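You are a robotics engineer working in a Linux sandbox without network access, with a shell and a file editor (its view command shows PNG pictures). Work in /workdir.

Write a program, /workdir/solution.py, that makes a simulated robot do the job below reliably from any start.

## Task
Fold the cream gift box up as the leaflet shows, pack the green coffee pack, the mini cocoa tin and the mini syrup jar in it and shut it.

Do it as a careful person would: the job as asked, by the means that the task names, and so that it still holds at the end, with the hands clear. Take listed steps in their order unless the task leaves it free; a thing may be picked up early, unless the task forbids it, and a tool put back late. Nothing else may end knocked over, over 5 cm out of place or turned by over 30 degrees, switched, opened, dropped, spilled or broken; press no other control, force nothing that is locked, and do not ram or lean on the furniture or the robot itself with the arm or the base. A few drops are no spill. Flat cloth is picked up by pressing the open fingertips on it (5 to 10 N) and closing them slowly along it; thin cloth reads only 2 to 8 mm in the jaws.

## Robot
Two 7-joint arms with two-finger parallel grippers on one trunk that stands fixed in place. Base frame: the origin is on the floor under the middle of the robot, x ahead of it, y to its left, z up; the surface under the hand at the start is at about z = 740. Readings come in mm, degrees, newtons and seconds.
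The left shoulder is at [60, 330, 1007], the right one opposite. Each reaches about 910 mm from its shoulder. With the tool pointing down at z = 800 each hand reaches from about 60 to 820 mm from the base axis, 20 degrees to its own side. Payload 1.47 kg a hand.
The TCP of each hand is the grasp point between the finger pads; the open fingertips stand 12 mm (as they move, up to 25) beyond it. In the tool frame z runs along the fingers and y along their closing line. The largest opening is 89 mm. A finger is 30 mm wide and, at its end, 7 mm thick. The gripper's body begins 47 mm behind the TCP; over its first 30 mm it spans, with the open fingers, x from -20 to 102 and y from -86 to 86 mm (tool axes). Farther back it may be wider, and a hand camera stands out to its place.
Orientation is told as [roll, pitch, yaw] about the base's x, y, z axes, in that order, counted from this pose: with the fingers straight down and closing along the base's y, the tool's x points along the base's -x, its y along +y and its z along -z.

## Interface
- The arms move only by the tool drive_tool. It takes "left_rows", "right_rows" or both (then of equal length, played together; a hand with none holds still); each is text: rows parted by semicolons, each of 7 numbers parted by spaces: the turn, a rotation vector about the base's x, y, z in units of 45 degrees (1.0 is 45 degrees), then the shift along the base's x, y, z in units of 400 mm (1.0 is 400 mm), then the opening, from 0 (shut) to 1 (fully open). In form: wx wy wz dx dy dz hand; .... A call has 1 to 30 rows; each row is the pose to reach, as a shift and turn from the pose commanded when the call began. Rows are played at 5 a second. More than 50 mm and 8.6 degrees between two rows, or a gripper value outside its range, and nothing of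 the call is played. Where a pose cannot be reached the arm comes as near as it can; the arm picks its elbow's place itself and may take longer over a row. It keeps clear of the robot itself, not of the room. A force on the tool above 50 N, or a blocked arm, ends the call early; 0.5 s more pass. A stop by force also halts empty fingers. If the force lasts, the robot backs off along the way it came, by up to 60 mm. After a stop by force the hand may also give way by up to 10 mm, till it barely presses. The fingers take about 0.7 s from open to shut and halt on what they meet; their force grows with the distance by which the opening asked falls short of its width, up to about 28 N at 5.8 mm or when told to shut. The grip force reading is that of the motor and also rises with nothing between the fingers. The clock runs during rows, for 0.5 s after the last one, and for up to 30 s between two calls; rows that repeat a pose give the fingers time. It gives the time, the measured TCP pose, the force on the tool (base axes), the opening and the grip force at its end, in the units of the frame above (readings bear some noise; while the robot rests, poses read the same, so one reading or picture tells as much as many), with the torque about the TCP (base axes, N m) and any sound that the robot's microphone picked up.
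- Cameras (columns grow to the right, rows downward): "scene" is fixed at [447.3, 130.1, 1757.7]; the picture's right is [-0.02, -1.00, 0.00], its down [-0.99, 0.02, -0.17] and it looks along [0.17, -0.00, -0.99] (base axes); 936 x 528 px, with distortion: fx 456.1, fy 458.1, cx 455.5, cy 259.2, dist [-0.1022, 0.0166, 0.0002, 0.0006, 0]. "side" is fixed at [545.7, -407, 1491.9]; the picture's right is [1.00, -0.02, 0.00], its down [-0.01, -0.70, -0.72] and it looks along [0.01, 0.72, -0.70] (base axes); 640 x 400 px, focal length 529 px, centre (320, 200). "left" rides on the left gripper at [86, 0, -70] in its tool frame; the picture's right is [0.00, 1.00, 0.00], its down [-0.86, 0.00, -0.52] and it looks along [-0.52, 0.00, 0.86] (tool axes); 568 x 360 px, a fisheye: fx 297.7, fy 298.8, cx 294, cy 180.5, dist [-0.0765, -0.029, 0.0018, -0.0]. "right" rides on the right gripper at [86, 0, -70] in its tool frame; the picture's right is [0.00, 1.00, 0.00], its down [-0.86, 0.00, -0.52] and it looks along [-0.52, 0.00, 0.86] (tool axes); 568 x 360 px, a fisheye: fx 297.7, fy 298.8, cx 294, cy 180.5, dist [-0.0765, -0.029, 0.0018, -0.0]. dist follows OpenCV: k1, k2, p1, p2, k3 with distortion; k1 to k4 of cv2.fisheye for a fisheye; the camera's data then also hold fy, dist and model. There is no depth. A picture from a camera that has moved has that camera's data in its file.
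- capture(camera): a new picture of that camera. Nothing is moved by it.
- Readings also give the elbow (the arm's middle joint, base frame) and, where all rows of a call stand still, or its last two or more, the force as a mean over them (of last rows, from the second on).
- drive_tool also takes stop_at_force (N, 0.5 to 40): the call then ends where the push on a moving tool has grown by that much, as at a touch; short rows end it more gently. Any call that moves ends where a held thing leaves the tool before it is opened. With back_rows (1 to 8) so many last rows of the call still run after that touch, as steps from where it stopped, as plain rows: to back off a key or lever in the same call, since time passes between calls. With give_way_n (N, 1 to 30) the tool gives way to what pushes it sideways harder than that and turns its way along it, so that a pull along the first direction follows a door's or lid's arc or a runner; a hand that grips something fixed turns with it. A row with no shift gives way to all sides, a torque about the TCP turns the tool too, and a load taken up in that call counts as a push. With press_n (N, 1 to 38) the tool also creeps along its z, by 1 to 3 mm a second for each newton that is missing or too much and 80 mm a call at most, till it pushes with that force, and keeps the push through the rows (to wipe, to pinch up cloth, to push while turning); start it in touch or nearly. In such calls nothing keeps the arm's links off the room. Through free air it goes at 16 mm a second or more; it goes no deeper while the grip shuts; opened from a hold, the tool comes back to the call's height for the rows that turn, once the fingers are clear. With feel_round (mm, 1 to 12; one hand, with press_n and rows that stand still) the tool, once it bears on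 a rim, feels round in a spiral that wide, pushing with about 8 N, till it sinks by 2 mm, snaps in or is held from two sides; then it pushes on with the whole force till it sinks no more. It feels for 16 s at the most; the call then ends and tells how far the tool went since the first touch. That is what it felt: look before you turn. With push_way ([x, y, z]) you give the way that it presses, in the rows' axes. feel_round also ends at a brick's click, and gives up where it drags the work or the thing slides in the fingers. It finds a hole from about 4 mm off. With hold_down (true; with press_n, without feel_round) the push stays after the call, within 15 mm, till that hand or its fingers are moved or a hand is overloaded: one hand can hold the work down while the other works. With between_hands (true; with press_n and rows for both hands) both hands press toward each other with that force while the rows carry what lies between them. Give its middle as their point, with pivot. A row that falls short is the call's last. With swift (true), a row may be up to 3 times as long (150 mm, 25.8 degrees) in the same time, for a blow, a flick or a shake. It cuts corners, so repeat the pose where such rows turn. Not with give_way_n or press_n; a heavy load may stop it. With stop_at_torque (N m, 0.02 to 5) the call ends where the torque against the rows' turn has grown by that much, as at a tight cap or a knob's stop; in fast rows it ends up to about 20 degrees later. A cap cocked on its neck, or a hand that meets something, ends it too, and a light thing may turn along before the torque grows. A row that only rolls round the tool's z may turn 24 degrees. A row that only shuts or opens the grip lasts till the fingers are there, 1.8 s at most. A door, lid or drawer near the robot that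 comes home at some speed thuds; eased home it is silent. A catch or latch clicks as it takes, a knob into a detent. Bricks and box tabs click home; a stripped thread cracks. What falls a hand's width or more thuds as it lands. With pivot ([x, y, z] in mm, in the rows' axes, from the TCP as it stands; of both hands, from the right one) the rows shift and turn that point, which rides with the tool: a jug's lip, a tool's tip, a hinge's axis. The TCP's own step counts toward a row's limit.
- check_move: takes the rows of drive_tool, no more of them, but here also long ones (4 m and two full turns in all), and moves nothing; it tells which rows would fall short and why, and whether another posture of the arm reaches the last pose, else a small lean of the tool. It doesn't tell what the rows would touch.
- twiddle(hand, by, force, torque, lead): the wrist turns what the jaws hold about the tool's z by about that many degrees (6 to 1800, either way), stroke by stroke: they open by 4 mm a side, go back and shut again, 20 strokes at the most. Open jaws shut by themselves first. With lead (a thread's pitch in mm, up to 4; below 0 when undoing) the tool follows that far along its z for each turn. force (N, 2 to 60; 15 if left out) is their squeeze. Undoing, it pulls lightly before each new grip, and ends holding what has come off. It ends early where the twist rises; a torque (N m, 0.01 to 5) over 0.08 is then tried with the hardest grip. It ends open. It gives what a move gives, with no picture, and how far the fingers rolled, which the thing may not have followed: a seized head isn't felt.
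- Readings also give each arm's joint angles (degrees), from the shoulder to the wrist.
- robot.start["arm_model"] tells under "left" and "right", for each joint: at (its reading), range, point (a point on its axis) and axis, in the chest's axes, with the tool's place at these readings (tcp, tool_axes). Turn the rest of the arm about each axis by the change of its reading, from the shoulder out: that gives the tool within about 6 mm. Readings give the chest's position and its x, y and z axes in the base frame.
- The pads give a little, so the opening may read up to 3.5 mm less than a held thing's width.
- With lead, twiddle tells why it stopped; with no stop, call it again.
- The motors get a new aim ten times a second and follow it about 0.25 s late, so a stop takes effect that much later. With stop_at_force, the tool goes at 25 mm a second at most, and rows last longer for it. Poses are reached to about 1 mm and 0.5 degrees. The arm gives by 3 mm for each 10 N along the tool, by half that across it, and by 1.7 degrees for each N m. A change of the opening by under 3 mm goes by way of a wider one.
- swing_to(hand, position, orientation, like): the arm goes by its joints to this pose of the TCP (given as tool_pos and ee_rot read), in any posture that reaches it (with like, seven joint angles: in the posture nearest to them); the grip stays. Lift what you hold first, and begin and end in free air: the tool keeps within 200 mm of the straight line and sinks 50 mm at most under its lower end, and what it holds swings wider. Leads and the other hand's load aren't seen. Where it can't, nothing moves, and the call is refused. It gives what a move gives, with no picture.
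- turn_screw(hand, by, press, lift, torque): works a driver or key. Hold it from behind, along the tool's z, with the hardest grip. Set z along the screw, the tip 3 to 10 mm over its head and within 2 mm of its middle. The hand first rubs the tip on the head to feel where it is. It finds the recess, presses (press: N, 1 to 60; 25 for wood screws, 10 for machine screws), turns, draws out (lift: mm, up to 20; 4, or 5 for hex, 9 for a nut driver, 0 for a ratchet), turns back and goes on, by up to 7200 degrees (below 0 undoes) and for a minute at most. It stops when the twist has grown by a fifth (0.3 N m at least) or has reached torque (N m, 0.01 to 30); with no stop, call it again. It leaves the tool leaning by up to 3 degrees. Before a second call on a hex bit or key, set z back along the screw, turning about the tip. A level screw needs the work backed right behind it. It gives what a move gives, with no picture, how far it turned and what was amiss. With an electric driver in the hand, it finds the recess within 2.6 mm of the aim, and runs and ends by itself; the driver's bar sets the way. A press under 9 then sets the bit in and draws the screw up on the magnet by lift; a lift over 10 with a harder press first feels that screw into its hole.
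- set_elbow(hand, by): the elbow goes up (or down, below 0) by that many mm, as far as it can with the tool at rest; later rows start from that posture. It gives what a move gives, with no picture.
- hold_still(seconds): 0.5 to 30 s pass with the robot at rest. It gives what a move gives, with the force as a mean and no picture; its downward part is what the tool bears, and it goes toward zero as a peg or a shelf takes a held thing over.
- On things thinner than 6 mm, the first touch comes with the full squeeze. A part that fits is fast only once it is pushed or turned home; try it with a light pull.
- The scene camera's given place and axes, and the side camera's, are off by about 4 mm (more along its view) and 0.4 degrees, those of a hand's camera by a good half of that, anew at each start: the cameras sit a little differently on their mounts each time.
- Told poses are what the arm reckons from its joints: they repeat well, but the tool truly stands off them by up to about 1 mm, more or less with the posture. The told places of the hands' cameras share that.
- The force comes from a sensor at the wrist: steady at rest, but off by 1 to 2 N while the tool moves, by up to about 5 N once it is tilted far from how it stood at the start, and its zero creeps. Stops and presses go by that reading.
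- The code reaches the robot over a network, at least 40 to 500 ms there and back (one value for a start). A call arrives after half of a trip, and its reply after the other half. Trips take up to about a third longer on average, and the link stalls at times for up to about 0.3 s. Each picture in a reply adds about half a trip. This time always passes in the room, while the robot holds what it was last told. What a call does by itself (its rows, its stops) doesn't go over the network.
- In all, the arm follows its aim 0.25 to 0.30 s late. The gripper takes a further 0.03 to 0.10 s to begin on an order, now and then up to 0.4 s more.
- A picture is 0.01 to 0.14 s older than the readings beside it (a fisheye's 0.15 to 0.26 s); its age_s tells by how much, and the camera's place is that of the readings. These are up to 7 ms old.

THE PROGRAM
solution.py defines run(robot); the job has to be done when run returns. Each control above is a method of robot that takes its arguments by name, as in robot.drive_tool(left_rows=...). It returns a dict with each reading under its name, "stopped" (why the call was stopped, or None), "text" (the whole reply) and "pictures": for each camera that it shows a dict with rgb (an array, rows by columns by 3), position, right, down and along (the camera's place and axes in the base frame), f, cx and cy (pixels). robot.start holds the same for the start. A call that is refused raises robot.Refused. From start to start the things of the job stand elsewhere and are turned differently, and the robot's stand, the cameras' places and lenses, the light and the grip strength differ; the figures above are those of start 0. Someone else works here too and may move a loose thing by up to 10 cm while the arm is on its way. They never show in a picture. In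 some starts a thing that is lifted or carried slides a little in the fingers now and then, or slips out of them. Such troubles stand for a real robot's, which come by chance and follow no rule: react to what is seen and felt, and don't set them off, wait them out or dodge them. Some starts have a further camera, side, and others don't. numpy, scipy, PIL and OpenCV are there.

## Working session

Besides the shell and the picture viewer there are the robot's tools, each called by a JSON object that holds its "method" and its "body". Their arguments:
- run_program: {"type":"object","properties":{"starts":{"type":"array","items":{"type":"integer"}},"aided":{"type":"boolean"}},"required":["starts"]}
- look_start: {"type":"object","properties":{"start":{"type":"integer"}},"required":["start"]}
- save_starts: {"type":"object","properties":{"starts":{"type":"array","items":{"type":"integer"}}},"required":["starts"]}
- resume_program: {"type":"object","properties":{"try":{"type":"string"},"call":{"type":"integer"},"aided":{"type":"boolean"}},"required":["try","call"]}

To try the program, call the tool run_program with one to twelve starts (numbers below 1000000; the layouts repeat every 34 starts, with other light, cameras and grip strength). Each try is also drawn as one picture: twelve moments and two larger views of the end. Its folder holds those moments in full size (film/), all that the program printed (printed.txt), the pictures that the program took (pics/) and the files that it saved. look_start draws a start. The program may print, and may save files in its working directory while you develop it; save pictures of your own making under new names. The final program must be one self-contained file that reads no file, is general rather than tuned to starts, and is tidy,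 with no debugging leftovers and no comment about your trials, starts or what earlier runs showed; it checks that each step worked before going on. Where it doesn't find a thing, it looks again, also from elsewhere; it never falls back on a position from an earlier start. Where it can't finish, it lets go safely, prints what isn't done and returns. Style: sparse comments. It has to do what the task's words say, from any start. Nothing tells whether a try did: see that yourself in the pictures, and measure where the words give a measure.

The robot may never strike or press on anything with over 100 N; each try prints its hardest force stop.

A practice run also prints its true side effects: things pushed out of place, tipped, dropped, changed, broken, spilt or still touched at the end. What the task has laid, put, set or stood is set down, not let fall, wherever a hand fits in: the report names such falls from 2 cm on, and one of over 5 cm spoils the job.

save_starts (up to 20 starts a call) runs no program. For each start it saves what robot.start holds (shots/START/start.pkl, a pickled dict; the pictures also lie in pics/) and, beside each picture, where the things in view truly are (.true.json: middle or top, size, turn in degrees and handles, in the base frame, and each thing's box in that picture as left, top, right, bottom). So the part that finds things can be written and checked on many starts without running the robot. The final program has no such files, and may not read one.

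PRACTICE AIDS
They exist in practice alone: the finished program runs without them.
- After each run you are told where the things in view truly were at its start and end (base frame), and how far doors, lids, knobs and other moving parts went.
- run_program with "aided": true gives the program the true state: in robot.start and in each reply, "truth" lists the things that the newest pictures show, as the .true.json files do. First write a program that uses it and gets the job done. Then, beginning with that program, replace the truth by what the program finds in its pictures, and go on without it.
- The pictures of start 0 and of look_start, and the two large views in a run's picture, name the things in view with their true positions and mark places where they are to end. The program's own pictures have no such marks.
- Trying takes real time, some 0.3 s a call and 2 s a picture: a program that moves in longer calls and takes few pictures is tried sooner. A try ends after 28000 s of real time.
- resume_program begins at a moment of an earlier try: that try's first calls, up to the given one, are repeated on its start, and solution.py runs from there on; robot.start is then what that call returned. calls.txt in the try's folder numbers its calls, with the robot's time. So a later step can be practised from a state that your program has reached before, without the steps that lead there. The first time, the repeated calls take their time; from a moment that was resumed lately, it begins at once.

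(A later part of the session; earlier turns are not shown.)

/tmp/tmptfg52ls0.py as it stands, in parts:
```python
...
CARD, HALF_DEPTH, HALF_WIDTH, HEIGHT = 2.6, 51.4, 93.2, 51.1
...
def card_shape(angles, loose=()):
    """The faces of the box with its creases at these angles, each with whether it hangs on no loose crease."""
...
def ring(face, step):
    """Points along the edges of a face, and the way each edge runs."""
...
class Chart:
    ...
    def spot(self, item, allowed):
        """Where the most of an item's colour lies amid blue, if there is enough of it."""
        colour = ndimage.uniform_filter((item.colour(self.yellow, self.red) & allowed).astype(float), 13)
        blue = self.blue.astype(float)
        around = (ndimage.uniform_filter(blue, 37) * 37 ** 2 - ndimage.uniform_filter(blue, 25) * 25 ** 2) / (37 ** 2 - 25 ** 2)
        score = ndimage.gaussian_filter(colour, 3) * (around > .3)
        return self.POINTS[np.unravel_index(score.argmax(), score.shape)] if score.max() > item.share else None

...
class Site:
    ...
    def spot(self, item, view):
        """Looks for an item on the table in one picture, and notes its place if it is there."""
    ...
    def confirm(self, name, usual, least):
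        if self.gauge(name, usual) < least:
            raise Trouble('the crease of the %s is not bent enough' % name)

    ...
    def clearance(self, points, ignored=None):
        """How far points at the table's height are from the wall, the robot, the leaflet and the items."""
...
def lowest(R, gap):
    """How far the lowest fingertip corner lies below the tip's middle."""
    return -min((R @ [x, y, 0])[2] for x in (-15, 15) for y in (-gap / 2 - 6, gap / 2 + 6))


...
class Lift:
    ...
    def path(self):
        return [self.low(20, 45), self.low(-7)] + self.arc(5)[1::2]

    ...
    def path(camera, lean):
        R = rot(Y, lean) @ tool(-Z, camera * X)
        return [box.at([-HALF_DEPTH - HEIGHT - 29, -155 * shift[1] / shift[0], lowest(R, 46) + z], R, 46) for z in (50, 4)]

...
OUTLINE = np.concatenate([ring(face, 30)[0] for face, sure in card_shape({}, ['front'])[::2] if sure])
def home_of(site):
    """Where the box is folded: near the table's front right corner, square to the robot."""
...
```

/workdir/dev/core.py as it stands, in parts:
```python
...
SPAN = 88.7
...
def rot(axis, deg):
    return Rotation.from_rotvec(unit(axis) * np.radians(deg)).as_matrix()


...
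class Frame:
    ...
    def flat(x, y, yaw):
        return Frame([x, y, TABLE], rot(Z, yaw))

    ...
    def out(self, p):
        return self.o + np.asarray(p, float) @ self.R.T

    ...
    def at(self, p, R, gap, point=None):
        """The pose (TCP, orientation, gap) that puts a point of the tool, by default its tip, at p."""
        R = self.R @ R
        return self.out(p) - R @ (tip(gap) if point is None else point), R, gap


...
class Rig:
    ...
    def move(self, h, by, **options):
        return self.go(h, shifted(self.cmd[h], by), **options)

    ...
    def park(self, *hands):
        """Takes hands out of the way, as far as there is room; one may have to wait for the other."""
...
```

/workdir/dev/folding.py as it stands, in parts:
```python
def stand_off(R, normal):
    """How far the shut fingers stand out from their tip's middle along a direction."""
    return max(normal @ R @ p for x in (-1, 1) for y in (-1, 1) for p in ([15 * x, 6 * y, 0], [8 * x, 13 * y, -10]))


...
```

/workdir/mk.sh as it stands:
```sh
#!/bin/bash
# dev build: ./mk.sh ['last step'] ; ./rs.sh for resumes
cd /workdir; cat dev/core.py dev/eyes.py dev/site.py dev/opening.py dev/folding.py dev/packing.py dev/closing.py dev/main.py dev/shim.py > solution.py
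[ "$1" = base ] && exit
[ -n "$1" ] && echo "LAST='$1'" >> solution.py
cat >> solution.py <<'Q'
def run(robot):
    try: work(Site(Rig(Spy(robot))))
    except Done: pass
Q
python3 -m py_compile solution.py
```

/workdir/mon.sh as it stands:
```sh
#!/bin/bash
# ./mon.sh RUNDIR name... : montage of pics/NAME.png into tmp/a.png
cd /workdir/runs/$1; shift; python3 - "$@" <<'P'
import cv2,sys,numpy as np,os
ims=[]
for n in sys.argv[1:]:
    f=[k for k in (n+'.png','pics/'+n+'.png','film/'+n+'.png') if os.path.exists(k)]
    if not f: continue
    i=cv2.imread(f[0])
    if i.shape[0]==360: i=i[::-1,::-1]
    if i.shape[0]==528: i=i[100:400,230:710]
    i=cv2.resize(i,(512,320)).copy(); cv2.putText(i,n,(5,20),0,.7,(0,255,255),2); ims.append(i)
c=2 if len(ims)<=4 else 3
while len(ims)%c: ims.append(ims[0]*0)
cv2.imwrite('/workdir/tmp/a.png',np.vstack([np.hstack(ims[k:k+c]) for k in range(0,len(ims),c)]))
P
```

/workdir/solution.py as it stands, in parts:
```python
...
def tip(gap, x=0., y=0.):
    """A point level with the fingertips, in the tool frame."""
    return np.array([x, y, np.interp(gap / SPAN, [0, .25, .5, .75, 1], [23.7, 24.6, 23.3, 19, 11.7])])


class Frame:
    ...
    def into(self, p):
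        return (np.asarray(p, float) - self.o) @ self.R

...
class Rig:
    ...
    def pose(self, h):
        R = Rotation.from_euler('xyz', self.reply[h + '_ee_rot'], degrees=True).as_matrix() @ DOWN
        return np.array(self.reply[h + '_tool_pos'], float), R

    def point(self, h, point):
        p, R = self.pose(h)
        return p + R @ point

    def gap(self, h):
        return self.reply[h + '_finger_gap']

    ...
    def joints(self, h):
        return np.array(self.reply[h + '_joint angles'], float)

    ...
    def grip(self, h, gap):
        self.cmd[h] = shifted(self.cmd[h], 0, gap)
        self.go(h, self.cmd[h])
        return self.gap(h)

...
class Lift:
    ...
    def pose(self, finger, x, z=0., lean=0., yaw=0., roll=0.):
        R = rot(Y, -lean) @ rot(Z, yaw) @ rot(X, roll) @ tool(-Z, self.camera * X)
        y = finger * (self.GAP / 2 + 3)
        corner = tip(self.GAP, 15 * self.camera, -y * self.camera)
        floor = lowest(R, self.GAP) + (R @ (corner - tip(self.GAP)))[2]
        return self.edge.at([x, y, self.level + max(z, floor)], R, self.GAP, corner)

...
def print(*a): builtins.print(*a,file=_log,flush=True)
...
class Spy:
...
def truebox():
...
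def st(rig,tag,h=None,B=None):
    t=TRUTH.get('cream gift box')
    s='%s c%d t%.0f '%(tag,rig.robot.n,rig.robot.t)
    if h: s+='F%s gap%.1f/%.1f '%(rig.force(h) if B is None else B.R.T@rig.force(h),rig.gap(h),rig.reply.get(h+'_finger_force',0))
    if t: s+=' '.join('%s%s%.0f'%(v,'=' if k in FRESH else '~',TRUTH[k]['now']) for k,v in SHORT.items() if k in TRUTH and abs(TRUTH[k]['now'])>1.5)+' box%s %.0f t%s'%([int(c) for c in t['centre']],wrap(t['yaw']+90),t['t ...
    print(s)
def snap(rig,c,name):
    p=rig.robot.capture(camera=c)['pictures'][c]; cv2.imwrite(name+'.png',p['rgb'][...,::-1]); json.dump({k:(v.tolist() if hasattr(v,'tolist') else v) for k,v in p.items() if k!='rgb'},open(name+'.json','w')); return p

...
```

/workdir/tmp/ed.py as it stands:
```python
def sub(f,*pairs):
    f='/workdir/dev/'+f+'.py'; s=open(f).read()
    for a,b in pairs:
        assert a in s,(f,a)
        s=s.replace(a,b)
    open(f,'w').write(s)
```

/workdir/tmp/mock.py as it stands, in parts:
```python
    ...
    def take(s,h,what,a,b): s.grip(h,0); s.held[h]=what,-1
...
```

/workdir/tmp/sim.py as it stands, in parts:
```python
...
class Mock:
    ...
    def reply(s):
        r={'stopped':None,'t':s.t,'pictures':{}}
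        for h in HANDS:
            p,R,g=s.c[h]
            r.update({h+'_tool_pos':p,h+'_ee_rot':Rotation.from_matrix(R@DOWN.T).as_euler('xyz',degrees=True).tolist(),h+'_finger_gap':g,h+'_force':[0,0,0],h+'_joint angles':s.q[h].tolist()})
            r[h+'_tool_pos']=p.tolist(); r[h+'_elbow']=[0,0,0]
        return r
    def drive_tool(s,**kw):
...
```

View /workdir/tmp/a.png

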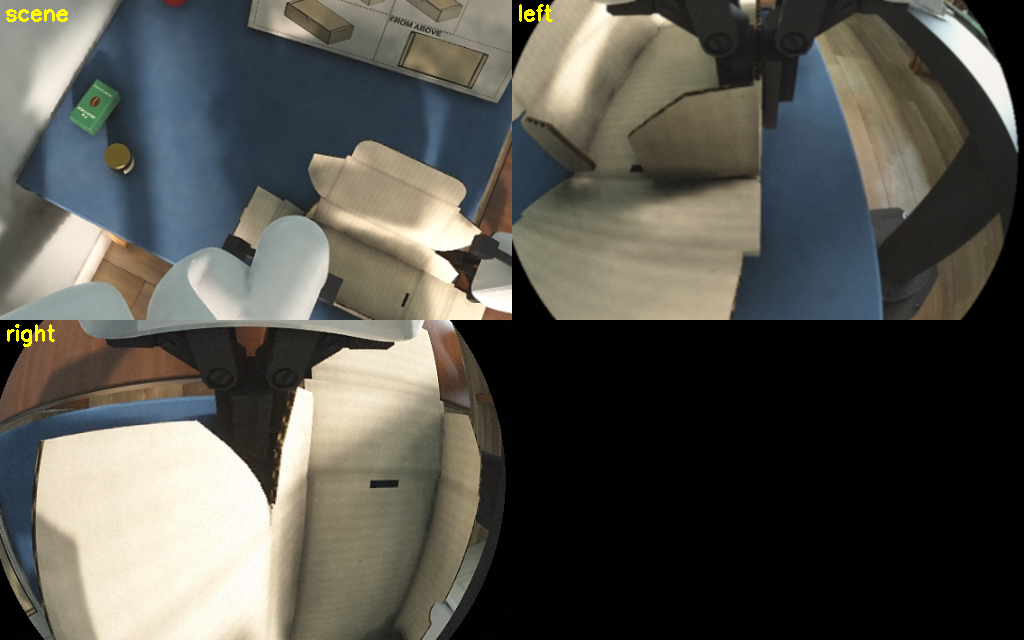

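{"method": "resume_program", "body": {"try": "055_start44", "call": 142, "aided": true}}

```text
start 44: the program ran to its end; ended at 249 s after 3 calls; force stops 1, the hardest at 50 N; side effects: none; picture: runs/059_start44/film.png
truly, at the start (base frame, mm): cream gift box middle [538.0, 111.0, 741.0], turned -101.0 degrees; green coffee pack middle [530.0, 480.0, 756.0], turned -97.0 degrees; cream gift box inside top [541.0, 110.0, 743.0], turned -101.0 degrees; mini cocoa tin middle [765.0, 465.0, 758.0], turned -54.0 degrees; mini syrup jar middle [472.0, 405.0, 760.0], turned 14.0 degrees; cream gift box right front ear middle [441.0, 16.0, 741.0], turned to -0.0 degrees (shut 90.0, open 0.0); cream gift box front wall middle [462.0, 126.0, 741.0], turned to 0.0 degrees (shut 90.0, open 0.0); cream gift box right outer wall middle [514.0, -6.0, 741.0], turned to -0.0 degrees (shut 90.0, open 0.0); cream gift box right wall top middle [508.0, -34.0, 741.0], turned to -0.0 degrees (shut 90.0, open 0.0); cream gift box right inner wall middle [503.0, -61.0, 741.0], turned to 0.0 degrees (shut 90.0, open 0.0); cream gift box left inner wall middle [572.0, 283.0, 741.0], turned to 0.0 degrees (shut 90.0, open 0.0); cream gift box left front ear middle [486.0, 236.0, 741.0], turned to -0.0 degrees (shut 90.0, open 0.0); cream gift box left wall top middle [567.0, 256.0, 741.0], turned to -0.0 degrees (shut 90.0, open 0.0); cream gift box right back ear middle [589.0, -14.0, 741.0], turned to 0.0 degrees (shut 90.0, open 0.0); cream gift box left outer wall middle [561.0, 228.0, 741.0], turned to -0.0 degrees (shut 90.0, open 0.0); cream gift box back wall middle [613.0, 96.0, 741.0], turned to -0.0 degrees (shut 90.0, open 0.0)
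truly, at the end (base frame, mm): cream gift box middle [477.0, 17.0, 741.0], turned -98.0 degrees; green coffee pack middle [530.0, 480.0, 756.0], turned -97.0 degrees; cream gift box inside top [480.0, 17.0, 743.0], turned -98.0 degrees; mini cocoa tin middle [765.0, 465.0, 758.0], turned -54.0 degrees; mini syrup jar middle [472.0, 405.0, 760.0], turned 14.0 degrees; cream gift box right front ear middle [393.0, -85.0, 758.0], turned to 0.0 degrees (shut 90.0, open 0.0); cream gift box front wall middle [407.0, 27.0, 758.0], turned to 41.6 degrees (shut 90.0, open 0.0); cream gift box right outer wall middle [461.0, -101.0, 742.0], turned to 0.4 degrees (shut 90.0, open 0.0); cream gift box right wall top middle [457.0, -129.0, 742.0], turned to 0.2 degrees (shut 90.0, open 0.0); cream gift box right inner wall middle [453.0, -157.0, 742.0], turned to 0.1 degrees (shut 90.0, open 0.0); cream gift box right back ear middle [522.0, -102.0, 763.0], turned to 1.4 degrees (shut 90.0, open 0.0); cream gift box back wall middle [539.0, 9.0, 765.0], turned to 64.4 degrees (shut 90.0, open 0.0); cream gift box left front ear middle [435.0, 118.0, 774.0], turned to 77.9 degrees (shut 90.0, open 0.0); cream gift box right lid wing middle [557.0, -95.0, 833.0], turned to 0.1 degrees (shut 90.0, open 0.0); cream gift box left outer wall middle [492.0, 131.0, 756.0], turned to 34.9 degrees (shut 90.0, open 0.0); cream gift box lid middle [571.0, 4.0, 833.0], turned to 0.2 degrees (shut 90.0, open 0.0)
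truly, parts that move: cream gift box right front ear turns from 90 (shut) to 0 (open) degrees: -0 at the start, -0 to -0 on the way, 0 at the end; cream gift box front wall turns from 90 (shut) to 0 (open) degrees: 0 at the start, 0 to 89.1 on the way, 41.6 at the end; cream gift box right outer wall turns from 90 (shut) to 0 (open) degrees: -0 at the start, -0 to 0.6 on the way, 0.4 at the end; cream gift box right wall top turns from 90 (shut) to 0 (open) degrees: -0 at the start, -0 to 0.3 on the way, 0.2 at the end; cream gift box right inner wall turns from 90 (shut) to 0 (open) degrees: 0 at the start, 0 to 0.1 on the way, 0.1 at the end; cream gift box left inner wall turns from 90 (shut) to 0 (open) degrees: 0 at the start, 0 to 1.3 on the way, 1.3 at the end; cream gift box left front ear turns from 90 (shut) to 0 (open) degrees: -0 at the start, -0 to 83 on the way, 77.9 at the end; cream gift box left wall top turns from 90 (shut) to 0 (open) degrees: -0 at the start, -0 to 1.3 on the way, 1.2 at the end
```

```bash
cd /workdir; cat runs/059_start44/log.txt | cut -c1-400 | head -5; cp runs/055_start44/pics/16[23]*.png runs/059_start44/; ./mon.sh 059_start44 scene right 162_scene 163_left
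```

```text
left c3 t248 F[ 0.2  0.1 -0.3] gap39.9/0.2 F=42 B=64 Lfe=78 Lo=35 box[477, 17, 741] -8 t0
[-183.5  260.1  259.8] [ -30.2  -47.7   25.7  142.1   19.    82.8 -104.7] [ 330.   299.8 1023.4]
right c3 t248 F[ 0.1  0.  -1.1] gap24.7/0.1 F=42 B=64 Lfe=78 Lo=35 box[477, 17, 741] -8 t0
[-64.8 -59.8  12. ] [-55.1 -43.5 117.  143.6  48.8  10.7 121.8] [392.  -31.5 773.1]
t: 248.5
```

View /workdir/tmp/a.png

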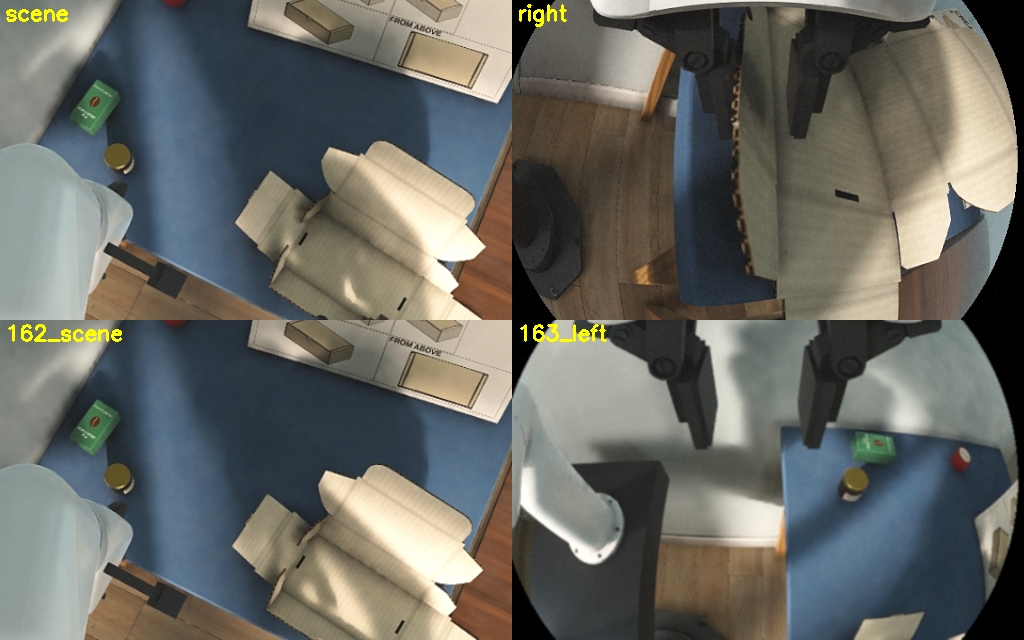

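```bash
cd /workdir; ./mk.sh base; cat >> solution.py <<'Q'
def run(robot):
    rig=Rig(Spy(robot))
    snap(rig,'right','right'); snap(rig,'scene','scene')
    B=truebox(); h='right'
    def show():
        st(rig,h,h,B); print(B.into(rig.point(h,tip(rig.gap(h)))), rig.joints(h), rig.pose(h)[0], rig.reply['right_ee_rot'], rig.reply['right_elbow'])
    show()
    rig.grip(h,0); show(); print(rig.reply['text'][:700])
    snap(rig,'right','right2'); show()
Q
```

```text
(no output)
```

{"method": "resume_program", "body": {"try": "055_start44", "call": 140, "aided": true}}

```text
start 44: the program ran to its end; ended at 248 s after 4 calls; force stops 1, the hardest at 50 N; side effects: gift front is still touched; picture: runs/060_start44/film.png
truly, at the start (base frame, mm): cream gift box middle [538.0, 111.0, 741.0], turned -101.0 degrees; green coffee pack middle [530.0, 480.0, 756.0], turned -97.0 degrees; cream gift box inside top [541.0, 110.0, 743.0], turned -101.0 degrees; mini cocoa tin middle [765.0, 465.0, 758.0], turned -54.0 degrees; mini syrup jar middle [472.0, 405.0, 760.0], turned 14.0 degrees; cream gift box right front ear middle [441.0, 16.0, 741.0], turned to -0.0 degrees (shut 90.0, open 0.0); cream gift box front wall middle [462.0, 126.0, 741.0], turned to 0.0 degrees (shut 90.0, open 0.0); cream gift box right outer wall middle [514.0, -6.0, 741.0], turned to -0.0 degrees (shut 90.0, open 0.0); cream gift box right wall top middle [508.0, -34.0, 741.0], turned to -0.0 degrees (shut 90.0, open 0.0); cream gift box right inner wall middle [503.0, -61.0, 741.0], turned to 0.0 degrees (shut 90.0, open 0.0); cream gift box left inner wall middle [572.0, 283.0, 741.0], turned to 0.0 degrees (shut 90.0, open 0.0); cream gift box left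 front ear middle [486.0, 236.0, 741.0], turned to -0.0 degrees (shut 90.0, open 0.0); cream gift box left wall top middle [567.0, 256.0, 741.0], turned to -0.0 degrees (shut 90.0, open 0.0); cream gift box right back ear middle [589.0, -14.0, 741.0], turned to 0.0 degrees (shut 90.0, open 0.0); cream gift box left outer wall middle [561.0, 228.0, 741.0], turned to -0.0 degrees (shut 90.0, open 0.0); cream gift box back wall middle [613.0, 96.0, 741.0], turned to -0.0 degrees (shut 90.0, open 0.0)
truly, at the end (base frame, mm): cream gift box middle [476.0, 17.0, 741.0], turned -98.0 degrees; green coffee pack middle [530.0, 480.0, 756.0], turned -97.0 degrees; cream gift box inside top [480.0, 17.0, 743.0], turned -98.0 degrees; mini cocoa tin middle [765.0, 465.0, 758.0], turned -54.0 degrees; mini syrup jar middle [472.0, 405.0, 760.0], turned 14.0 degrees; cream gift box right front ear middle [395.0, -85.0, 760.0], turned to 0.0 degrees (shut 90.0, open 0.0); cream gift box front wall middle [410.0, 26.0, 761.0], turned to 51.6 degrees (shut 90.0, open 0.0); cream gift box right outer wall middle [460.0, -101.0, 742.0], turned to 0.4 degrees (shut 90.0, open 0.0); cream gift box right wall top middle [456.0, -129.0, 742.0], turned to 0.2 degrees (shut 90.0, open 0.0); cream gift box right inner wall middle [453.0, -157.0, 742.0], turned to 0.1 degrees (shut 90.0, open 0.0); cream gift box right back ear middle [522.0, -102.0, 763.0], turned to 1.4 degrees (shut 90.0, open 0.0); cream gift box back wall middle [538.0, 9.0, 765.0], turned to 64.4 degrees (shut 90.0, open 0.0); cream gift box left front ear middle [440.0, 118.0, 774.0], turned to 77.9 degrees (shut 90.0, open 0.0); cream gift box right lid wing middle [557.0, -95.0, 833.0], turned to 0.1 degrees (shut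 90.0, open 0.0); cream gift box lid middle [570.0, 4.0, 833.0], turned to 0.2 degrees (shut 90.0, open 0.0); cream gift box left outer wall middle [492.0, 131.0, 756.0], turned to 34.9 degrees (shut 90.0, open 0.0)
truly, parts that move: cream gift box right front ear turns from 90 (shut) to 0 (open) degrees: -0 at the start, -0 to -0 on the way, 0 at the end; cream gift box front wall turns from 90 (shut) to 0 (open) degrees: 0 at the start, 0 to 89.1 on the way, 51.6 at the end; cream gift box right outer wall turns from 90 (shut) to 0 (open) degrees: -0 at the start, -0 to 0.6 on the way, 0.4 at the end; cream gift box right wall top turns from 90 (shut) to 0 (open) degrees: -0 at the start, -0 to 0.3 on the way, 0.2 at the end; cream gift box right inner wall turns from 90 (shut) to 0 (open) degrees: 0 at the start, 0 to 0.1 on the way, 0.1 at the end; cream gift box left inner wall turns from 90 (shut) to 0 (open) degrees: 0 at the start, 0 to 1.3 on the way, 1.3 at the end; cream gift box left front ear turns from 90 (shut) to 0 (open) degrees: -0 at the start, -0 to 83 on the way, 77.9 at the end; cream gift box left wall top turns from 90 (shut) to 0 (open) degrees: -0 at the start, -0 to 1.3 on the way, 1.2 at the end
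```

```bash
cd /workdir; cat runs/060_start44/log.txt | cut -c1-400 | grep -v '^left'
```

```text
right c2 t242 F[-0.5 -0.9  2.9] gap7.2/3.5 F=52 B=64 Lfe=78 Lo=35 box[476, 17, 741] -8 t0
[-64.1 -59.8  13.9] [-55.  -43.4 116.6 143.6  48.6  10.9 121.8] [392.6 -31.6 774.6] [-30.3, 0.2, 82.2] [-27.2, -124.1, 1204.0]
right c3 t248 F[-0.3 -0.8  2.8] gap7.2/3.9 F=52 B=64 Lfe=78 Lo=35 box[476, 17, 741] -8 t0
[-64.1 -59.8  13.9] [-55.  -43.5 116.6 143.5  48.6  10.9 121.9] [392.6 -31.6 774.6] [-30.3, 0.2, 82.2] [-26.9, -124.0, 1202.9]
t: 247.8
right_tool_pos: [392.6, -31.6, 774.6]
right_ee_rot: [-30.3, 0.2, 82.2]
right_force: [-0.4, -0.8, 2.8]
right_mean force: [-0.65, -0.68, 3.31]
right_torque: [-0.02, -0.21, 0.01]
right_finger_gap: 7.2
right_finger_force: 3.9
right_joint angles: [-55.0, -43.5, 116.6, 143.5, 48.6, 10.9, 121.9]
right_elbow: [-26.9, -124.0, 1202.9]
right joints allow a turn about the tool's z of: [7
right c4 t248 F[-0.3 -0.8  2.8] gap7.2/3.9 F=52 B=64 Lfe=78 Lo=35 box[476, 17, 741] -8 t0
[-64.1 -59.8  13.9] [-55.  -43.5 116.6 143.5  48.6  10.9 121.9] [392.6 -31.6 774.6] [-30.3, 0.2, 82.2] [-26.9, -124.0, 1202.9]
```

```bash
cd /workdir; ./mk.sh base; cat >> solution.py <<'Q'
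def run(robot):
    rig=Rig(Spy(robot)); h='right'
    print(robot.start['text'][-900:]); print('-----')
    rig.grip(h,0); print(rig.reply['text'][650:]); print({k:v for k,v in rig.reply.items() if not k.startswith(('left_','right_','text','pictures','truth'))})
    for k in range(3):
        r=robot.drive_tool(right_rows='0 0 0 0 0 0 0;0 0 0 0 0 0 0'); print(r['t'],r['right_finger_gap'],r['right_joint angles'],r['stopped'])
    print(robot.check_move(right_rows='0 0 0 0 0 0 0')['text'])
Q
```

```text
(no output)
```

{"method": "resume_program", "body": {"try": "055_start44", "call": 140}}

```text
start 44: the program ran to its end; ended at 251 s after 5 calls; force stops 0; side effects: gift front is still touched; picture: runs/061_start44/film.png
truly, at the start (base frame, mm): cream gift box middle [538.0, 111.0, 741.0], turned -101.0 degrees; green coffee pack middle [530.0, 480.0, 756.0], turned -97.0 degrees; cream gift box inside top [541.0, 110.0, 743.0], turned -101.0 degrees; mini cocoa tin middle [765.0, 465.0, 758.0], turned -54.0 degrees; mini syrup jar middle [472.0, 405.0, 760.0], turned 14.0 degrees; cream gift box right front ear middle [441.0, 16.0, 741.0], turned to -0.0 degrees (shut 90.0, open 0.0); cream gift box front wall middle [462.0, 126.0, 741.0], turned to 0.0 degrees (shut 90.0, open 0.0); cream gift box right outer wall middle [514.0, -6.0, 741.0], turned to -0.0 degrees (shut 90.0, open 0.0); cream gift box right wall top middle [508.0, -34.0, 741.0], turned to -0.0 degrees (shut 90.0, open 0.0); cream gift box right inner wall middle [503.0, -61.0, 741.0], turned to 0.0 degrees (shut 90.0, open 0.0); cream gift box left inner wall middle [572.0, 283.0, 741.0], turned to 0.0 degrees (shut 90.0, open 0.0); cream gift box left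 front ear middle [486.0, 236.0, 741.0], turned to -0.0 degrees (shut 90.0, open 0.0); cream gift box left wall top middle [567.0, 256.0, 741.0], turned to -0.0 degrees (shut 90.0, open 0.0); cream gift box right back ear middle [589.0, -14.0, 741.0], turned to 0.0 degrees (shut 90.0, open 0.0); cream gift box left outer wall middle [561.0, 228.0, 741.0], turned to -0.0 degrees (shut 90.0, open 0.0); cream gift box back wall middle [613.0, 96.0, 741.0], turned to -0.0 degrees (shut 90.0, open 0.0)
truly, at the end (base frame, mm): cream gift box middle [476.0, 17.0, 741.0], turned -98.0 degrees; green coffee pack middle [530.0, 480.0, 756.0], turned -97.0 degrees; cream gift box inside top [480.0, 17.0, 743.0], turned -98.0 degrees; mini cocoa tin middle [765.0, 465.0, 758.0], turned -54.0 degrees; mini syrup jar middle [472.0, 405.0, 760.0], turned 14.0 degrees; cream gift box right front ear middle [395.0, -85.0, 760.0], turned to 0.0 degrees (shut 90.0, open 0.0); cream gift box front wall middle [410.0, 26.0, 761.0], turned to 51.6 degrees (shut 90.0, open 0.0); cream gift box right outer wall middle [460.0, -101.0, 742.0], turned to 0.4 degrees (shut 90.0, open 0.0); cream gift box right wall top middle [456.0, -129.0, 742.0], turned to 0.2 degrees (shut 90.0, open 0.0); cream gift box right inner wall middle [453.0, -157.0, 742.0], turned to 0.1 degrees (shut 90.0, open 0.0); cream gift box right back ear middle [522.0, -102.0, 763.0], turned to 1.4 degrees (shut 90.0, open 0.0); cream gift box back wall middle [538.0, 9.0, 765.0], turned to 64.4 degrees (shut 90.0, open 0.0); cream gift box left front ear middle [440.0, 118.0, 774.0], turned to 77.9 degrees (shut 90.0, open 0.0); cream gift box right lid wing middle [557.0, -95.0, 833.0], turned to 0.1 degrees (shut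 90.0, open 0.0); cream gift box lid middle [570.0, 4.0, 833.0], turned to 0.2 degrees (shut 90.0, open 0.0); cream gift box left outer wall middle [492.0, 131.0, 756.0], turned to 34.9 degrees (shut 90.0, open 0.0)
truly, parts that move: cream gift box right front ear turns from 90 (shut) to 0 (open) degrees: -0 at the start, -0 to -0 on the way, 0 at the end; cream gift box front wall turns from 90 (shut) to 0 (open) degrees: 0 at the start, 0 to 51.6 on the way, 51.6 at the end; cream gift box right outer wall turns from 90 (shut) to 0 (open) degrees: -0 at the start, -0 to 0.4 on the way, 0.4 at the end; cream gift box right wall top turns from 90 (shut) to 0 (open) degrees: -0 at the start, -0 to 0.2 on the way, 0.2 at the end; cream gift box right inner wall turns from 90 (shut) to 0 (open) degrees: 0 at the start, 0 to 0.1 on the way, 0.1 at the end; cream gift box left inner wall turns from 90 (shut) to 0 (open) degrees: 0 at the start, 0 to 0 on the way, 0 at the end; cream gift box left front ear turns from 90 (shut) to 0 (open) degrees: -0 at the start, -0 to 77.9 on the way, 77.9 at the end; cream gift box left wall top turns from 90 (shut) to 0 (open) degrees: -0 at the start, -0 to -0 on the way, -0 at the end
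```

```bash
cd /workdir; cat runs/061_start44/log.txt | cut -c1-500 | grep -v '^left'
```

```text
t: 241.9
right_tool_pos: [392.6, -31.6, 774.6]
right_ee_rot: [-30.3, 0.2, 82.2]
right_force: [-0.6, -0.8, 2.9]
right_torque: [-0.04, -0.21, -0.01]
right_finger_gap: 7.2
right_finger_force: 3.5
right_joint angles: [-55.0, -43.4, 116.6, 143.6, 48.6, 10.9, 121.8]
right_elbow: [-27.2, -124.1, 1204.0]
right joints allow a turn about the tool's z of: [70.0, -360.0]
chest position: [-0.0, -0.3, 1007.0]
chest axes: [[1.0, 0.0, 0.0], [0.0, 1.0, 0.0], [0.0, 0.0, 1.0]]
stops so far: 1, the hardest at 50 N
-----
right joints allow a turn about the tool's z of: [70.0, -360.0]
chest position: [-0.1, -0.3, 1007.0]
chest axes: [[1.0, 0.0, 0.0001], [0.0, 1.0, 0.0], [-0.0001, 0.0, 1.0]]
stops so far: 1, the hardest at 50 N
{'stopped': None, 't': 247.5, "right joints allow a turn about the tool's z of": [70.0, -360.0], 'chest position': [-0.1, -0.3, 1007.0], 'chest axes': [[1.0, 0.0, 0.0001], [0.0, 1.0, 0.0], [-0.0001, 0.0, 1.0]], 'stops so far': '1, the hardest at 50 N'}
248.5 7.2 [-55.0, -43.5, 116.6, 143.5, 48.6, 10.9, 121.9] None
249.5 7.2 [-55.0, -43.5, 116.6, 143.5, 48.6, 10.9, 121.9] None
250.4 7.2 [-55.0, -43.5, 116.6, 143.5, 48.6, 10.9, 121.9] None
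every row is in reach
```

```bash
cd /workdir; ./mk.sh base; cat >> solution.py <<'Q'
def run(robot):
    rig=Rig(Spy(robot)); h='right'
    def d(rows,tag):
        r=robot.drive_tool(right_rows=rows); print(tag,r['t'],r['right_finger_gap'],r['right_finger_force'],r['right_force'],r['right_joint angles'],r['stopped'])
    snap(rig,'right','r0')
    d('0 0 0 0 0 0 0','shut')
    snap(rig,'right','r1')
    d('0 0 0 0 0 0 0.2','open')
    snap(rig,'right','r2')
    d('0 0 0 0 0 0 0','shut')
    snap(rig,'right','r3')
    d('0 0 0 0 0 0.01 0','up')
    d('0 0 0 0 0 0.0 0.2','open')
    d('0 0 0 0 0 0.0 0.097','8.6')
    d('0 0 0 0 0 0.0 0','shut')
    snap(rig,'right','r4')
Q
```

```text
(no output)
```

{"method": "resume_program", "body": {"try": "055_start44", "call": 140}}

```text
start 44: the program ran to its end; ended at 254 s after 12 calls; force stops 0; side effects: gift front is still touched; picture: runs/062_start44/film.png
truly, at the start (base frame, mm): cream gift box middle [538.0, 111.0, 741.0], turned -101.0 degrees; green coffee pack middle [530.0, 480.0, 756.0], turned -97.0 degrees; cream gift box inside top [541.0, 110.0, 743.0], turned -101.0 degrees; mini cocoa tin middle [765.0, 465.0, 758.0], turned -54.0 degrees; mini syrup jar middle [472.0, 405.0, 760.0], turned 14.0 degrees; cream gift box right front ear middle [441.0, 16.0, 741.0], turned to -0.0 degrees (shut 90.0, open 0.0); cream gift box front wall middle [462.0, 126.0, 741.0], turned to 0.0 degrees (shut 90.0, open 0.0); cream gift box right outer wall middle [514.0, -6.0, 741.0], turned to -0.0 degrees (shut 90.0, open 0.0); cream gift box right wall top middle [508.0, -34.0, 741.0], turned to -0.0 degrees (shut 90.0, open 0.0); cream gift box right inner wall middle [503.0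, -61.0, 741.0], turned to 0.0 degrees (shut 90.0, open 0.0); cream gift box left inner wall middle [572.0, 283.0, 741.0], turned to 0.0 degrees (shut 90.0, open 0.0); cream gift box left front ear middle [486.0, 236.0, 741.0], turned to -0.0 degrees (shut 90.0, open 0.0); cream gift box left wall top middle [567.0, 256.0, 741.0], turned to -0.0 degrees (shut 90.0, open 0.0); cream gift box right back ear middle [589.0, -14.0, 741.0], turned to 0.0 degrees (shut 90.0, open 0.0); cream gift box left outer wall middle [561.0, 228.0, 741.0], turned to -0.0 degrees (shut 90.0, open 0.0); cream gift box back wall middle [613.0, 96.0, 741.0], turned to -0.0 degrees (shut 90.0, open 0.0)
truly, at the end (base frame, mm): cream gift box middle [471.0, 16.0, 743.0], turned -98.0 degrees; green coffee pack middle [530.0, 480.0, 756.0], turned -97.0 degrees; cream gift box inside top [475.0, 16.0, 744.0], turned -98.0 degrees; mini cocoa tin middle [765.0, 465.0, 758.0], turned -54.0 degrees; mini syrup jar middle [472.0, 405.0, 760.0], turned 14.0 degrees; cream gift box right front ear middle [392.0, -86.0, 765.0], turned to 0.0 degrees (shut 90.0, open 0.0); cream gift box front wall middle [407.0, 25.0, 766.0], turned to 57.9 degrees (shut 90.0, open 0.0); cream gift box right outer wall middle [454.0, -102.0, 743.0], turned to 0.4 degrees (shut 90.0, open 0.0); cream gift box right wall top middle [451.0, -130.0, 743.0], turned to 0.2 degrees (shut 90.0, open 0.0); cream gift box right inner wall middle [447.0, -158.0, 744.0], turned to 0.1 degrees (shut 90.0, open 0.0); cream gift box right back ear middle [517.0, -103.0, 763.0], turned to 1.4 degrees (shut 90.0, open 0.0); cream gift box back wall middle [534.0, 8.0, 764.0], turned to 63.6 degrees (shut 90.0, open 0.0); cream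 gift box left front ear middle [439.0, 116.0, 776.0], turned to 77.9 degrees (shut 90.0, open 0.0); cream gift box right lid wing middle [555.0, -96.0, 831.0], turned to 0.1 degrees (shut 90.0, open 0.0); cream gift box lid middle [568.0, 3.0, 831.0], turned to 0.2 degrees (shut 90.0, open 0.0); cream gift box left outer wall middle [487.0, 130.0, 758.0], turned to 34.9 degrees (shut 90.0, open 0.0)
truly, parts that move: cream gift box right front ear turns from 90 (shut) to 0 (open) degrees: -0 at the start, -0 to -0 on the way, 0 at the end; cream gift box front wall turns from 90 (shut) to 0 (open) degrees: 0 at the start, 0 to 59.2 on the way, 57.9 at the end; cream gift box right outer wall turns from 90 (shut) to 0 (open) degrees: -0 at the start, -0 to 0.4 on the way, 0.4 at the end; cream gift box right wall top turns from 90 (shut) to 0 (open) degrees: -0 at the start, -0 to 0.2 on the way, 0.2 at the end; cream gift box right inner wall turns from 90 (shut) to 0 (open) degrees: 0 at the start, 0 to 0.1 on the way, 0.1 at the end; cream gift box left inner wall turns from 90 (shut) to 0 (open) degrees: 0 at the start, 0 to 0 on the way, 0 at the end; cream gift box left front ear turns from 90 (shut) to 0 (open) degrees: -0 at the start, -0 to 77.9 on the way, 77.9 at the end; cream gift box left wall top turns from 90 (shut) to 0 (open) degrees: -0 at the start, -0 to -0 on the way, -0 at the end
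```

```bash
cd /workdir; cat runs/062_start44/log.txt | cut -c1-500 | grep -v '^left'; cd runs/062_start44; python3 -c "
import cv2,numpy as np
cv2.imwrite('/workdir/tmp/a.png',np.hstack([cv2.resize(cv2.imread('r%d.png'%k)[::-1,::-1][:200,200:360],None,fx=2,fy=2) for k in range(5)]))"
```

```text
shut 247.6 7.2 3.9 [-0.8, -0.7, 3.4] [-55.0, -43.5, 116.6, 143.5, 48.6, 10.9, 121.9] None
open 249.2 17.1 0.1 [-0.2, 0.1, -1.1] [-54.8, -43.7, 116.6, 143.6, 48.6, 10.8, 122.0] None
shut 250.3 2.7 19.8 [1.2, 0.2, 2.1] [-54.6, -43.8, 116.3, 143.6, 48.6, 10.7, 122.1] None
up 251.2 2.7 20.1 [0.6, 0.4, -0.6] [-54.4, -43.2, 115.9, 143.8, 48.5, 11.2, 121.8] None
open 252.2 17.9 0.2 [0.2, -0.1, -0.7] [-54.4, -43.2, 115.9, 143.8, 48.5, 11.2, 121.8] None
8.6 253.2 8.7 1.3 [0.4, 0.5, -0.6] [-54.3, -43.2, 115.9, 143.8, 48.5, 11.1, 121.8] None
shut 254.2 2.7 16.5 [0.5, 0.6, -0.6] [-54.3, -43.3, 115.9, 143.8, 48.5, 11.0, 121.9] None
```

View /workdir/tmp/a.png

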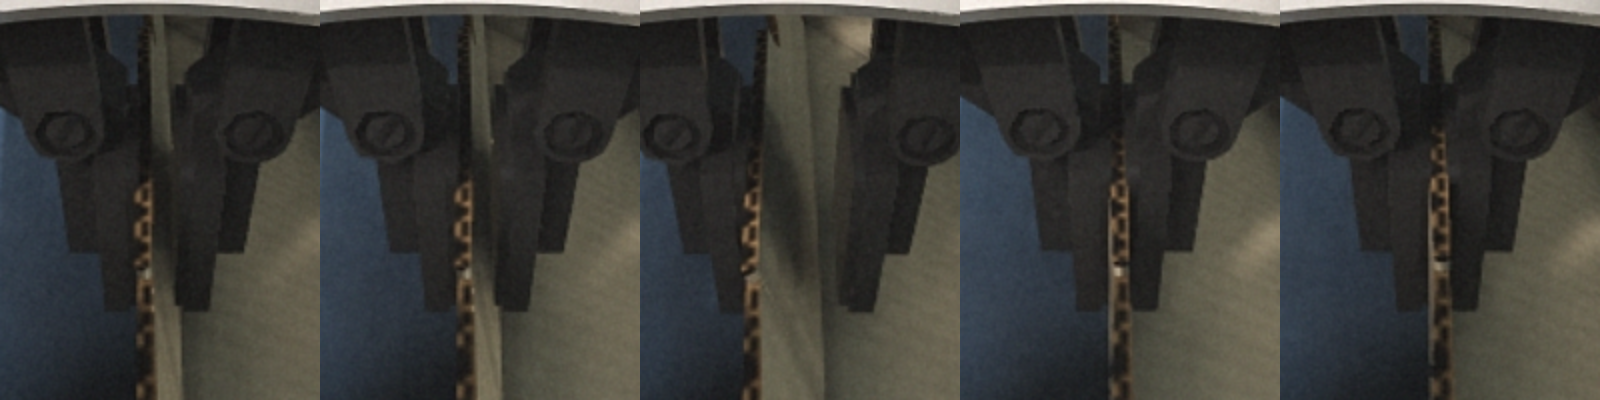

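```bash
cd /workdir
python3 - <<'Q'
import sys; sys.path.insert(0,'tmp')
from ed import sub
sub('folding',("""        path.append(box.at(hinge + 20 * up + 30 * along - (stand_off(R, normal) + CARD / 2) * normal, R, 0))
""","""        u, v, w = hinge + 20 * up + 30 * along - (stand_off(R, normal) + CARD / 2) * normal
        path.append(box.at([u, v, max(w, lowest(R, 0) + 4)], R, 0))
"""))
sub('core',("""        gap = self.grip(h, 0)
""","""        gap = self.grip(h, 0)
        if gap > most:
            self.grip(h, min(gap + 10, SPAN))
            gap = self.grip(h, 0)
"""))
sub('main',("for attempt in range(3):","for attempt in range(4):"))
Q
sed -n 80,120p tmp/sim.py; export OMP_NUM_THREADS=1; for i in 6 22; do THR=12 python3 tmp/mock.py v $i 'lock the left wall' | cut -c1-260; done
```

```text
    for j,p in enumerate(P):
        q,miss,_=rig.arm[h].ik(q,*p[:2]); v,k=why2(rig,h,q,transit) if miss<2 else (-500,'reach')
        if v<w[0]: w=(v,k,j)
    return '%.0f %s @%d/%d'%(*w,len(P))
def explain(rig,h,path):
    print(' now',rig.joints(h).round(),why2(rig,h,rig.joints(h)),why2(rig,h,rig.joints(h),True),'up',along(rig,h,rig.joints(h),[rig.cmd[h],raised(rig.cmd[h],180)]))
    print(' first',path[0][0].round(),'other',rig.joints(OTHER[h]).round())
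    w=raised(path[0],180)
    for q in rig.arm[h].postures(*w[:2]): print('  ',q.round(),along(rig,h,q,[w,w],True),'|',along(rig,h,q,[w]+path))
== lock the left wall  t221
plan 0 least 42 swing right t221
ears right t237
LOW left -4.265291134800407 2 3
 now [  0. -34.  47. 157.  40.  50. 106.] (np.float64(51.924111293373414), 'apart(12, 10)') (np.float64(43.95654794263314), 'solid0') up 47 apart(12, 10) @1/2
 first [299. 252. 779.] other [  21.    3.   22.  154.  -26.   18. -112.]
   [  13.  -57.  -11.  171.   12.   56. -131.] 26 wall3 @0/1 | -35 wall3 @6/20
   [  26.  -60.  -25.  171.   -4.   55. -119.] -31 wall3 @0/1 | -65 wall3 @6/20
   [  38.  -67.  -38.  170.  -20.   58. -106.] -92 wall4 @0/1 | -95 wall4 @6/20
   [ 50. -76. -48. 169. -36.  65. -93.] -145 wall4 @0/1 | -146 wall4 @6/20
   [ 61. -89. -55. 167. -49.  76. -82.] -179 wall4 @0/1 | -175 wall4 @7/20
   [  72. -104.  -58.  165.  -58.   91.  -72.] -179 wall4 @0/1 | -170 wall4 @0/20
   [  -1.  -56.    3.  170.   26.   60. -142.] 33 lim4 @0/1 | -5 lim7 @5/20
   [ -17.  -57.   18.  169.   39.   67. -153.] 37 lim4 @0/1 | -26 lim7 @6/20
   [ -33.  -63.   30.  167.   50.   77. -163.] 37 lim7 @0/1 | -37 lim7 @12/20
   [ -49.  -73.   40.  165.   58.   91. -171.] 11 lim7 @0/1 | -56 lim7 @12/20
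   [ -63.  -85.   45.  164.   65.  107. -179.] -12 lim7 @0/1 | -60 lim7 @12/20
plan 2 least -4 swing left t239
 6 home [325.  18.] t239 cpu15 low {'lock the left wall': -4} ['FAIL lock the left wall: the left arm has no room for its next move']
== lock the left wall  t198
plan 0 least 30 swing right t198
ears right t214
LOW left -2.184647601577126 2 3
 now [-56. -10.  96. 134.  22.  43. 114.] (np.float64(-0.2344467725777406), 'sing') (np.float64(-0.2344467725777406), 'sing') up 1 sing @0/2
 first [419. 192. 779.] other [  63.   14.  -32.  144.    9.   17. -157.]
   [  16.  -21.   -2.  150.   26.   41. -136.] 18 wall3 @0/1 | -18 lim7 @6/20
   [  34.  -22.  -20.  151.   16.   39. -128.] -14 wall3 @0/1 | -18 lim7 @6/20
   [  50.  -26.  -36.  151.    4.   37. -119.] -50 wall3 @0/1 | -38 wall3 @0/20
   [  64.  -32.  -50.  151.  -11.   38. -108.] -89 wall3 @0/1 | -89 wall3 @6/20
   [ 75. -41. -61. 150. -28.  42. -95.] -130 wall3 @0/1 | -121 wall3 @6/20
   [ 83. -54. -68. 148. -44.  50. -83.] -177 wall4 @0/1 | -171 wall4 @0/20
   [  -2.  -21.   16.  149.   35.   44. -142.] 52 wall3 @0/1 | -17 lim7 @6/20
   [ -21.  -24.   33.  148.   43.   49. -149.] 79 lim7 @0/1 | -16 lim7 @6/20
   [ -38.  -31.   48.  147.   53.   56. -155.] 59 lim7 @0/1 | -12 sing @7/20
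   [ -53.  -42.   59.  146.   63.   68. -162.] 38 lim7 @0/1 | -35 lim7 @12/20
   [ -65.  -58.   64.  145.   72.   83. -168.] 21 lim7 @0/1 | -62 lim7 @12/20
plan 2 least -2 swing left t216
22 home [445. -42.] t216 cpu8 low {'lock the left wall': -2} ['FAIL lock the left wall: the left arm has no room for its next move']
```

```bash
cd /workdir; python3 - <<'Q'
import sys; sys.path.insert(0,'tmp')
from ed import sub
sub('site',("""    def place(self, box):""","""    def outline(self):
        \"\"\"Points round the panels of the box, in its own frame, with the front wall upright.\"\"\"
        return np.concatenate([ring(face, 30)[0] for face, _ in card_shape({**self.angles, 'front': 90})[::2]])

    def place(self, box):"""))
sub('opening',("""OUTLINE = np.concatenate([ring(face, 30)[0] for face, sure in card_shape({}, ['front'])[::2] if sure])
""",""),
("""    rig, box = site.rig, site.box

    def free(shift):
        return site.clearance(box.out(OUTLINE + shift))""","""    rig, box, outline = site.rig, site.box, site.outline()

    def free(shift):
        return site.clearance(box.out(outline + shift))"""),
('''    """Where the box is folded: near the table's front right corner, square to the robot."""''','''    """Where the box is folded: square to the robot, in easy reach of both hands and with room round it."""'''),
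("""    spots = [Frame.flat(x, right + y, 0) for x in np.arange(front + 55, front + 200, 10) for y in (135, 120, 105)]
    reach = np.r_[OUTLINE, [[u, 235, 0] for u in (-75, -20, 35, 95)]]
    return max(spots, key=lambda spot: 4 * min(site.clearance(spot.out(reach)).min(), 25) + .5 * spot.o[1]
               - abs(spot.o[0] - 470))
""","""    spots = [Frame.flat(front + x, right + y, 0) for x in range(55, 280, 10) for y in range(110, 240, 15)]
    reach = np.r_[site.outline(), [[u, 235, 0] for u in (-75, -20, 35, 95)], [[170, v, 0] for v in (-90, 0, 90, 150)]]
    return max(spots, key=lambda spot: 4 * min(site.clearance(spot.out(reach)).min(), 25)
               - .5 * abs(spot.o[1] - 60) - abs(spot.o[0] - 470))
"""),
("""    outlines = [OUTLINE @ rot(Z, goal.yaw - turn * k / turns).T for k in range(turns + 1)]""","""    outline = site.outline()
    outlines = [outline @ rot(Z, goal.yaw - turn * k / turns).T for k in range(turns + 1)]"""))
sub('folding',("""    site.confirm('back', 68, 52)
""","""    site.confirm('back', 68, 52)
    shift = home_of(site).o - box.o
    if np.linalg.norm(shift) > 25:
        rig.park('left')
        rig.move('right', shift, step=15)
        site.place(Frame(box.o + shift, box.R))
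"""))
Q
./mk.sh; export OMP_NUM_THREADS=1; python3 tmp/mock.py all 2>&1 | cut -c1-230 | tee tmp/mock_all.txt
```

```text
 0 home [467.  56.] t119 cpu3 low {'turn in the left ears': -36} ['FAIL turn in the left ears: the left arm has no room for its next move']
 1 home [478.  53.] t489 cpu12 low {'fold the left wing': 6} []
 2 home [478.  43.] t157 cpu10 low {'turn in the left ears': -28} ['FAIL turn in the left ears: the left arm has no room for its next move']
 3 home [474.  65.] t513 cpu15 low {'turn in the left ears': 5, 'fold the left wing': 0} []
 4 home [465.  53.] t501 cpu13 low {} []
 5 home [448.  45.] t133 cpu10 low {'turn in the left ears': -27} ['FAIL turn in the left ears: the left arm has no room for its next move']
 6 home [405.  53.] t147 cpu12 low {'turn in the left ears': -9} ['FAIL turn in the left ears: the left arm has no room for its next move']
 7 home [478.  63.] t510 cpu11 low {'turn in the left ears': 9, 'fold the left wing': 3} ['relay coffee pack']
 8 home [475.  67.] t413 cpu7 low {'turn in the left ears': 6, 'fold the left wing': -1} ['FAIL fold the left wing: the left arm has no room for its next move']
 9 home [519.  53.] t449 cpu8 low {'fold the left wing': 8, 'shut the lid': -500} ['FAIL shut the lid: the right arm has no room for its next move']
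10 home [472.  54.] t477 cpu8 low {'turn in the left ears': 10, 'fold the left wing': 9} []
11 home [453.  57.] t124 cpu4 low {'turn in the left ears': -33} ['FAIL turn in the left ears: the left arm has no room for its next move']
12 home [493. 134.] t34 cpu7 low {'raise the front wall': 9} ['FAIL raise the front wall: neither hand can get at the front wall']
13 home [594.  99.] t47 cpu30 low {'raise the back wall': -125} ['FAIL raise the back wall: the left arm has no room for its next move']
14 home [466.  58.] t503 cpu11 low {'turn in the left ears': 9, 'turn in the right ears': 3} []
15 home [476.  43.] t114 cpu2 low {'turn in the left ears': -24} ['FAIL turn in the left ears: the left arm has no room for its next move']
16 home [466.  57.] t487 cpu9 low {} []
17 home [475.  63.] t118 cpu2 low {'turn in the left ears': -42} ['FAIL turn in the left ears: the left arm has no room for its next move']
18 home [463.  44.] t114 cpu3 low {'turn in the left ears': -18} ['FAIL turn in the left ears: the left arm has no room for its next move']
19 home [476.  55.] t487 cpu10 low {} []
20 home [466.  91.] t460 cpu11 low {'turn in the right ears': 10, 'pack the syrup jar': 8, 'shut the lid': -17} ['FAIL shut the lid: the left arm has no room for its next move']
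21 home [475.  61.] t307 cpu11 low {'turn in the left ears': 9, 'pack the coffee pack': -6} ['FAIL pack the coffee pack: the left arm has no room for its next move']
22 home [475.   8.] t444 cpu11 low {'turn in the right ears': 5, 'fold the left wing': -4} ['relay cocoa tin', 'FAIL fold the left wing: the left arm has no room for its next move']
23 home [455.  62.] t118 cpu2 low {'turn in the left ears': -42} ['FAIL turn in the left ears: the left arm has no room for its next move']
24 home [472.  32.] t115 cpu2 low {'turn in the left ears': -9} ['FAIL turn in the left ears: the left arm has no room for its next move']
25 home [465.  17.] t112 cpu2 low {'turn in the left ears': 0} ['FAIL turn in the left ears: the left arm has no room for its next move']
26 home [466.  55.] t119 cpu3 low {'turn in the left ears': -30} ['FAIL turn in the left ears: the left arm has no room for its next move']
27 home [467.  64.] t115 cpu2 low {'turn in the left ears': 0} ['FAIL turn in the left ears: the left arm has no room for its next move']
28 home [525.  63.] t423 cpu9 low {'turn in the left ears': 9, 'fold the left wing': 0} ['relay coffee pack', 'FAIL fold the left wing: the left arm has no room for its next move']
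29 home [473.  67.] t495 cpu10 low {} []
30 home [474.  53.] t492 cpu9 low {} []
31 home [424.  64.] t143 cpu8 low {'raise the back wall': 8, 'turn in the left ears': -4} ['FAIL turn in the left ears: the left arm has no room for its next move']
32 home [471.  50.] t479 cpu9 low {'turn in the left ears': 10} []
33 home [466.  53.] t518 cpu11 low {'fold the left wing': 10} []
```

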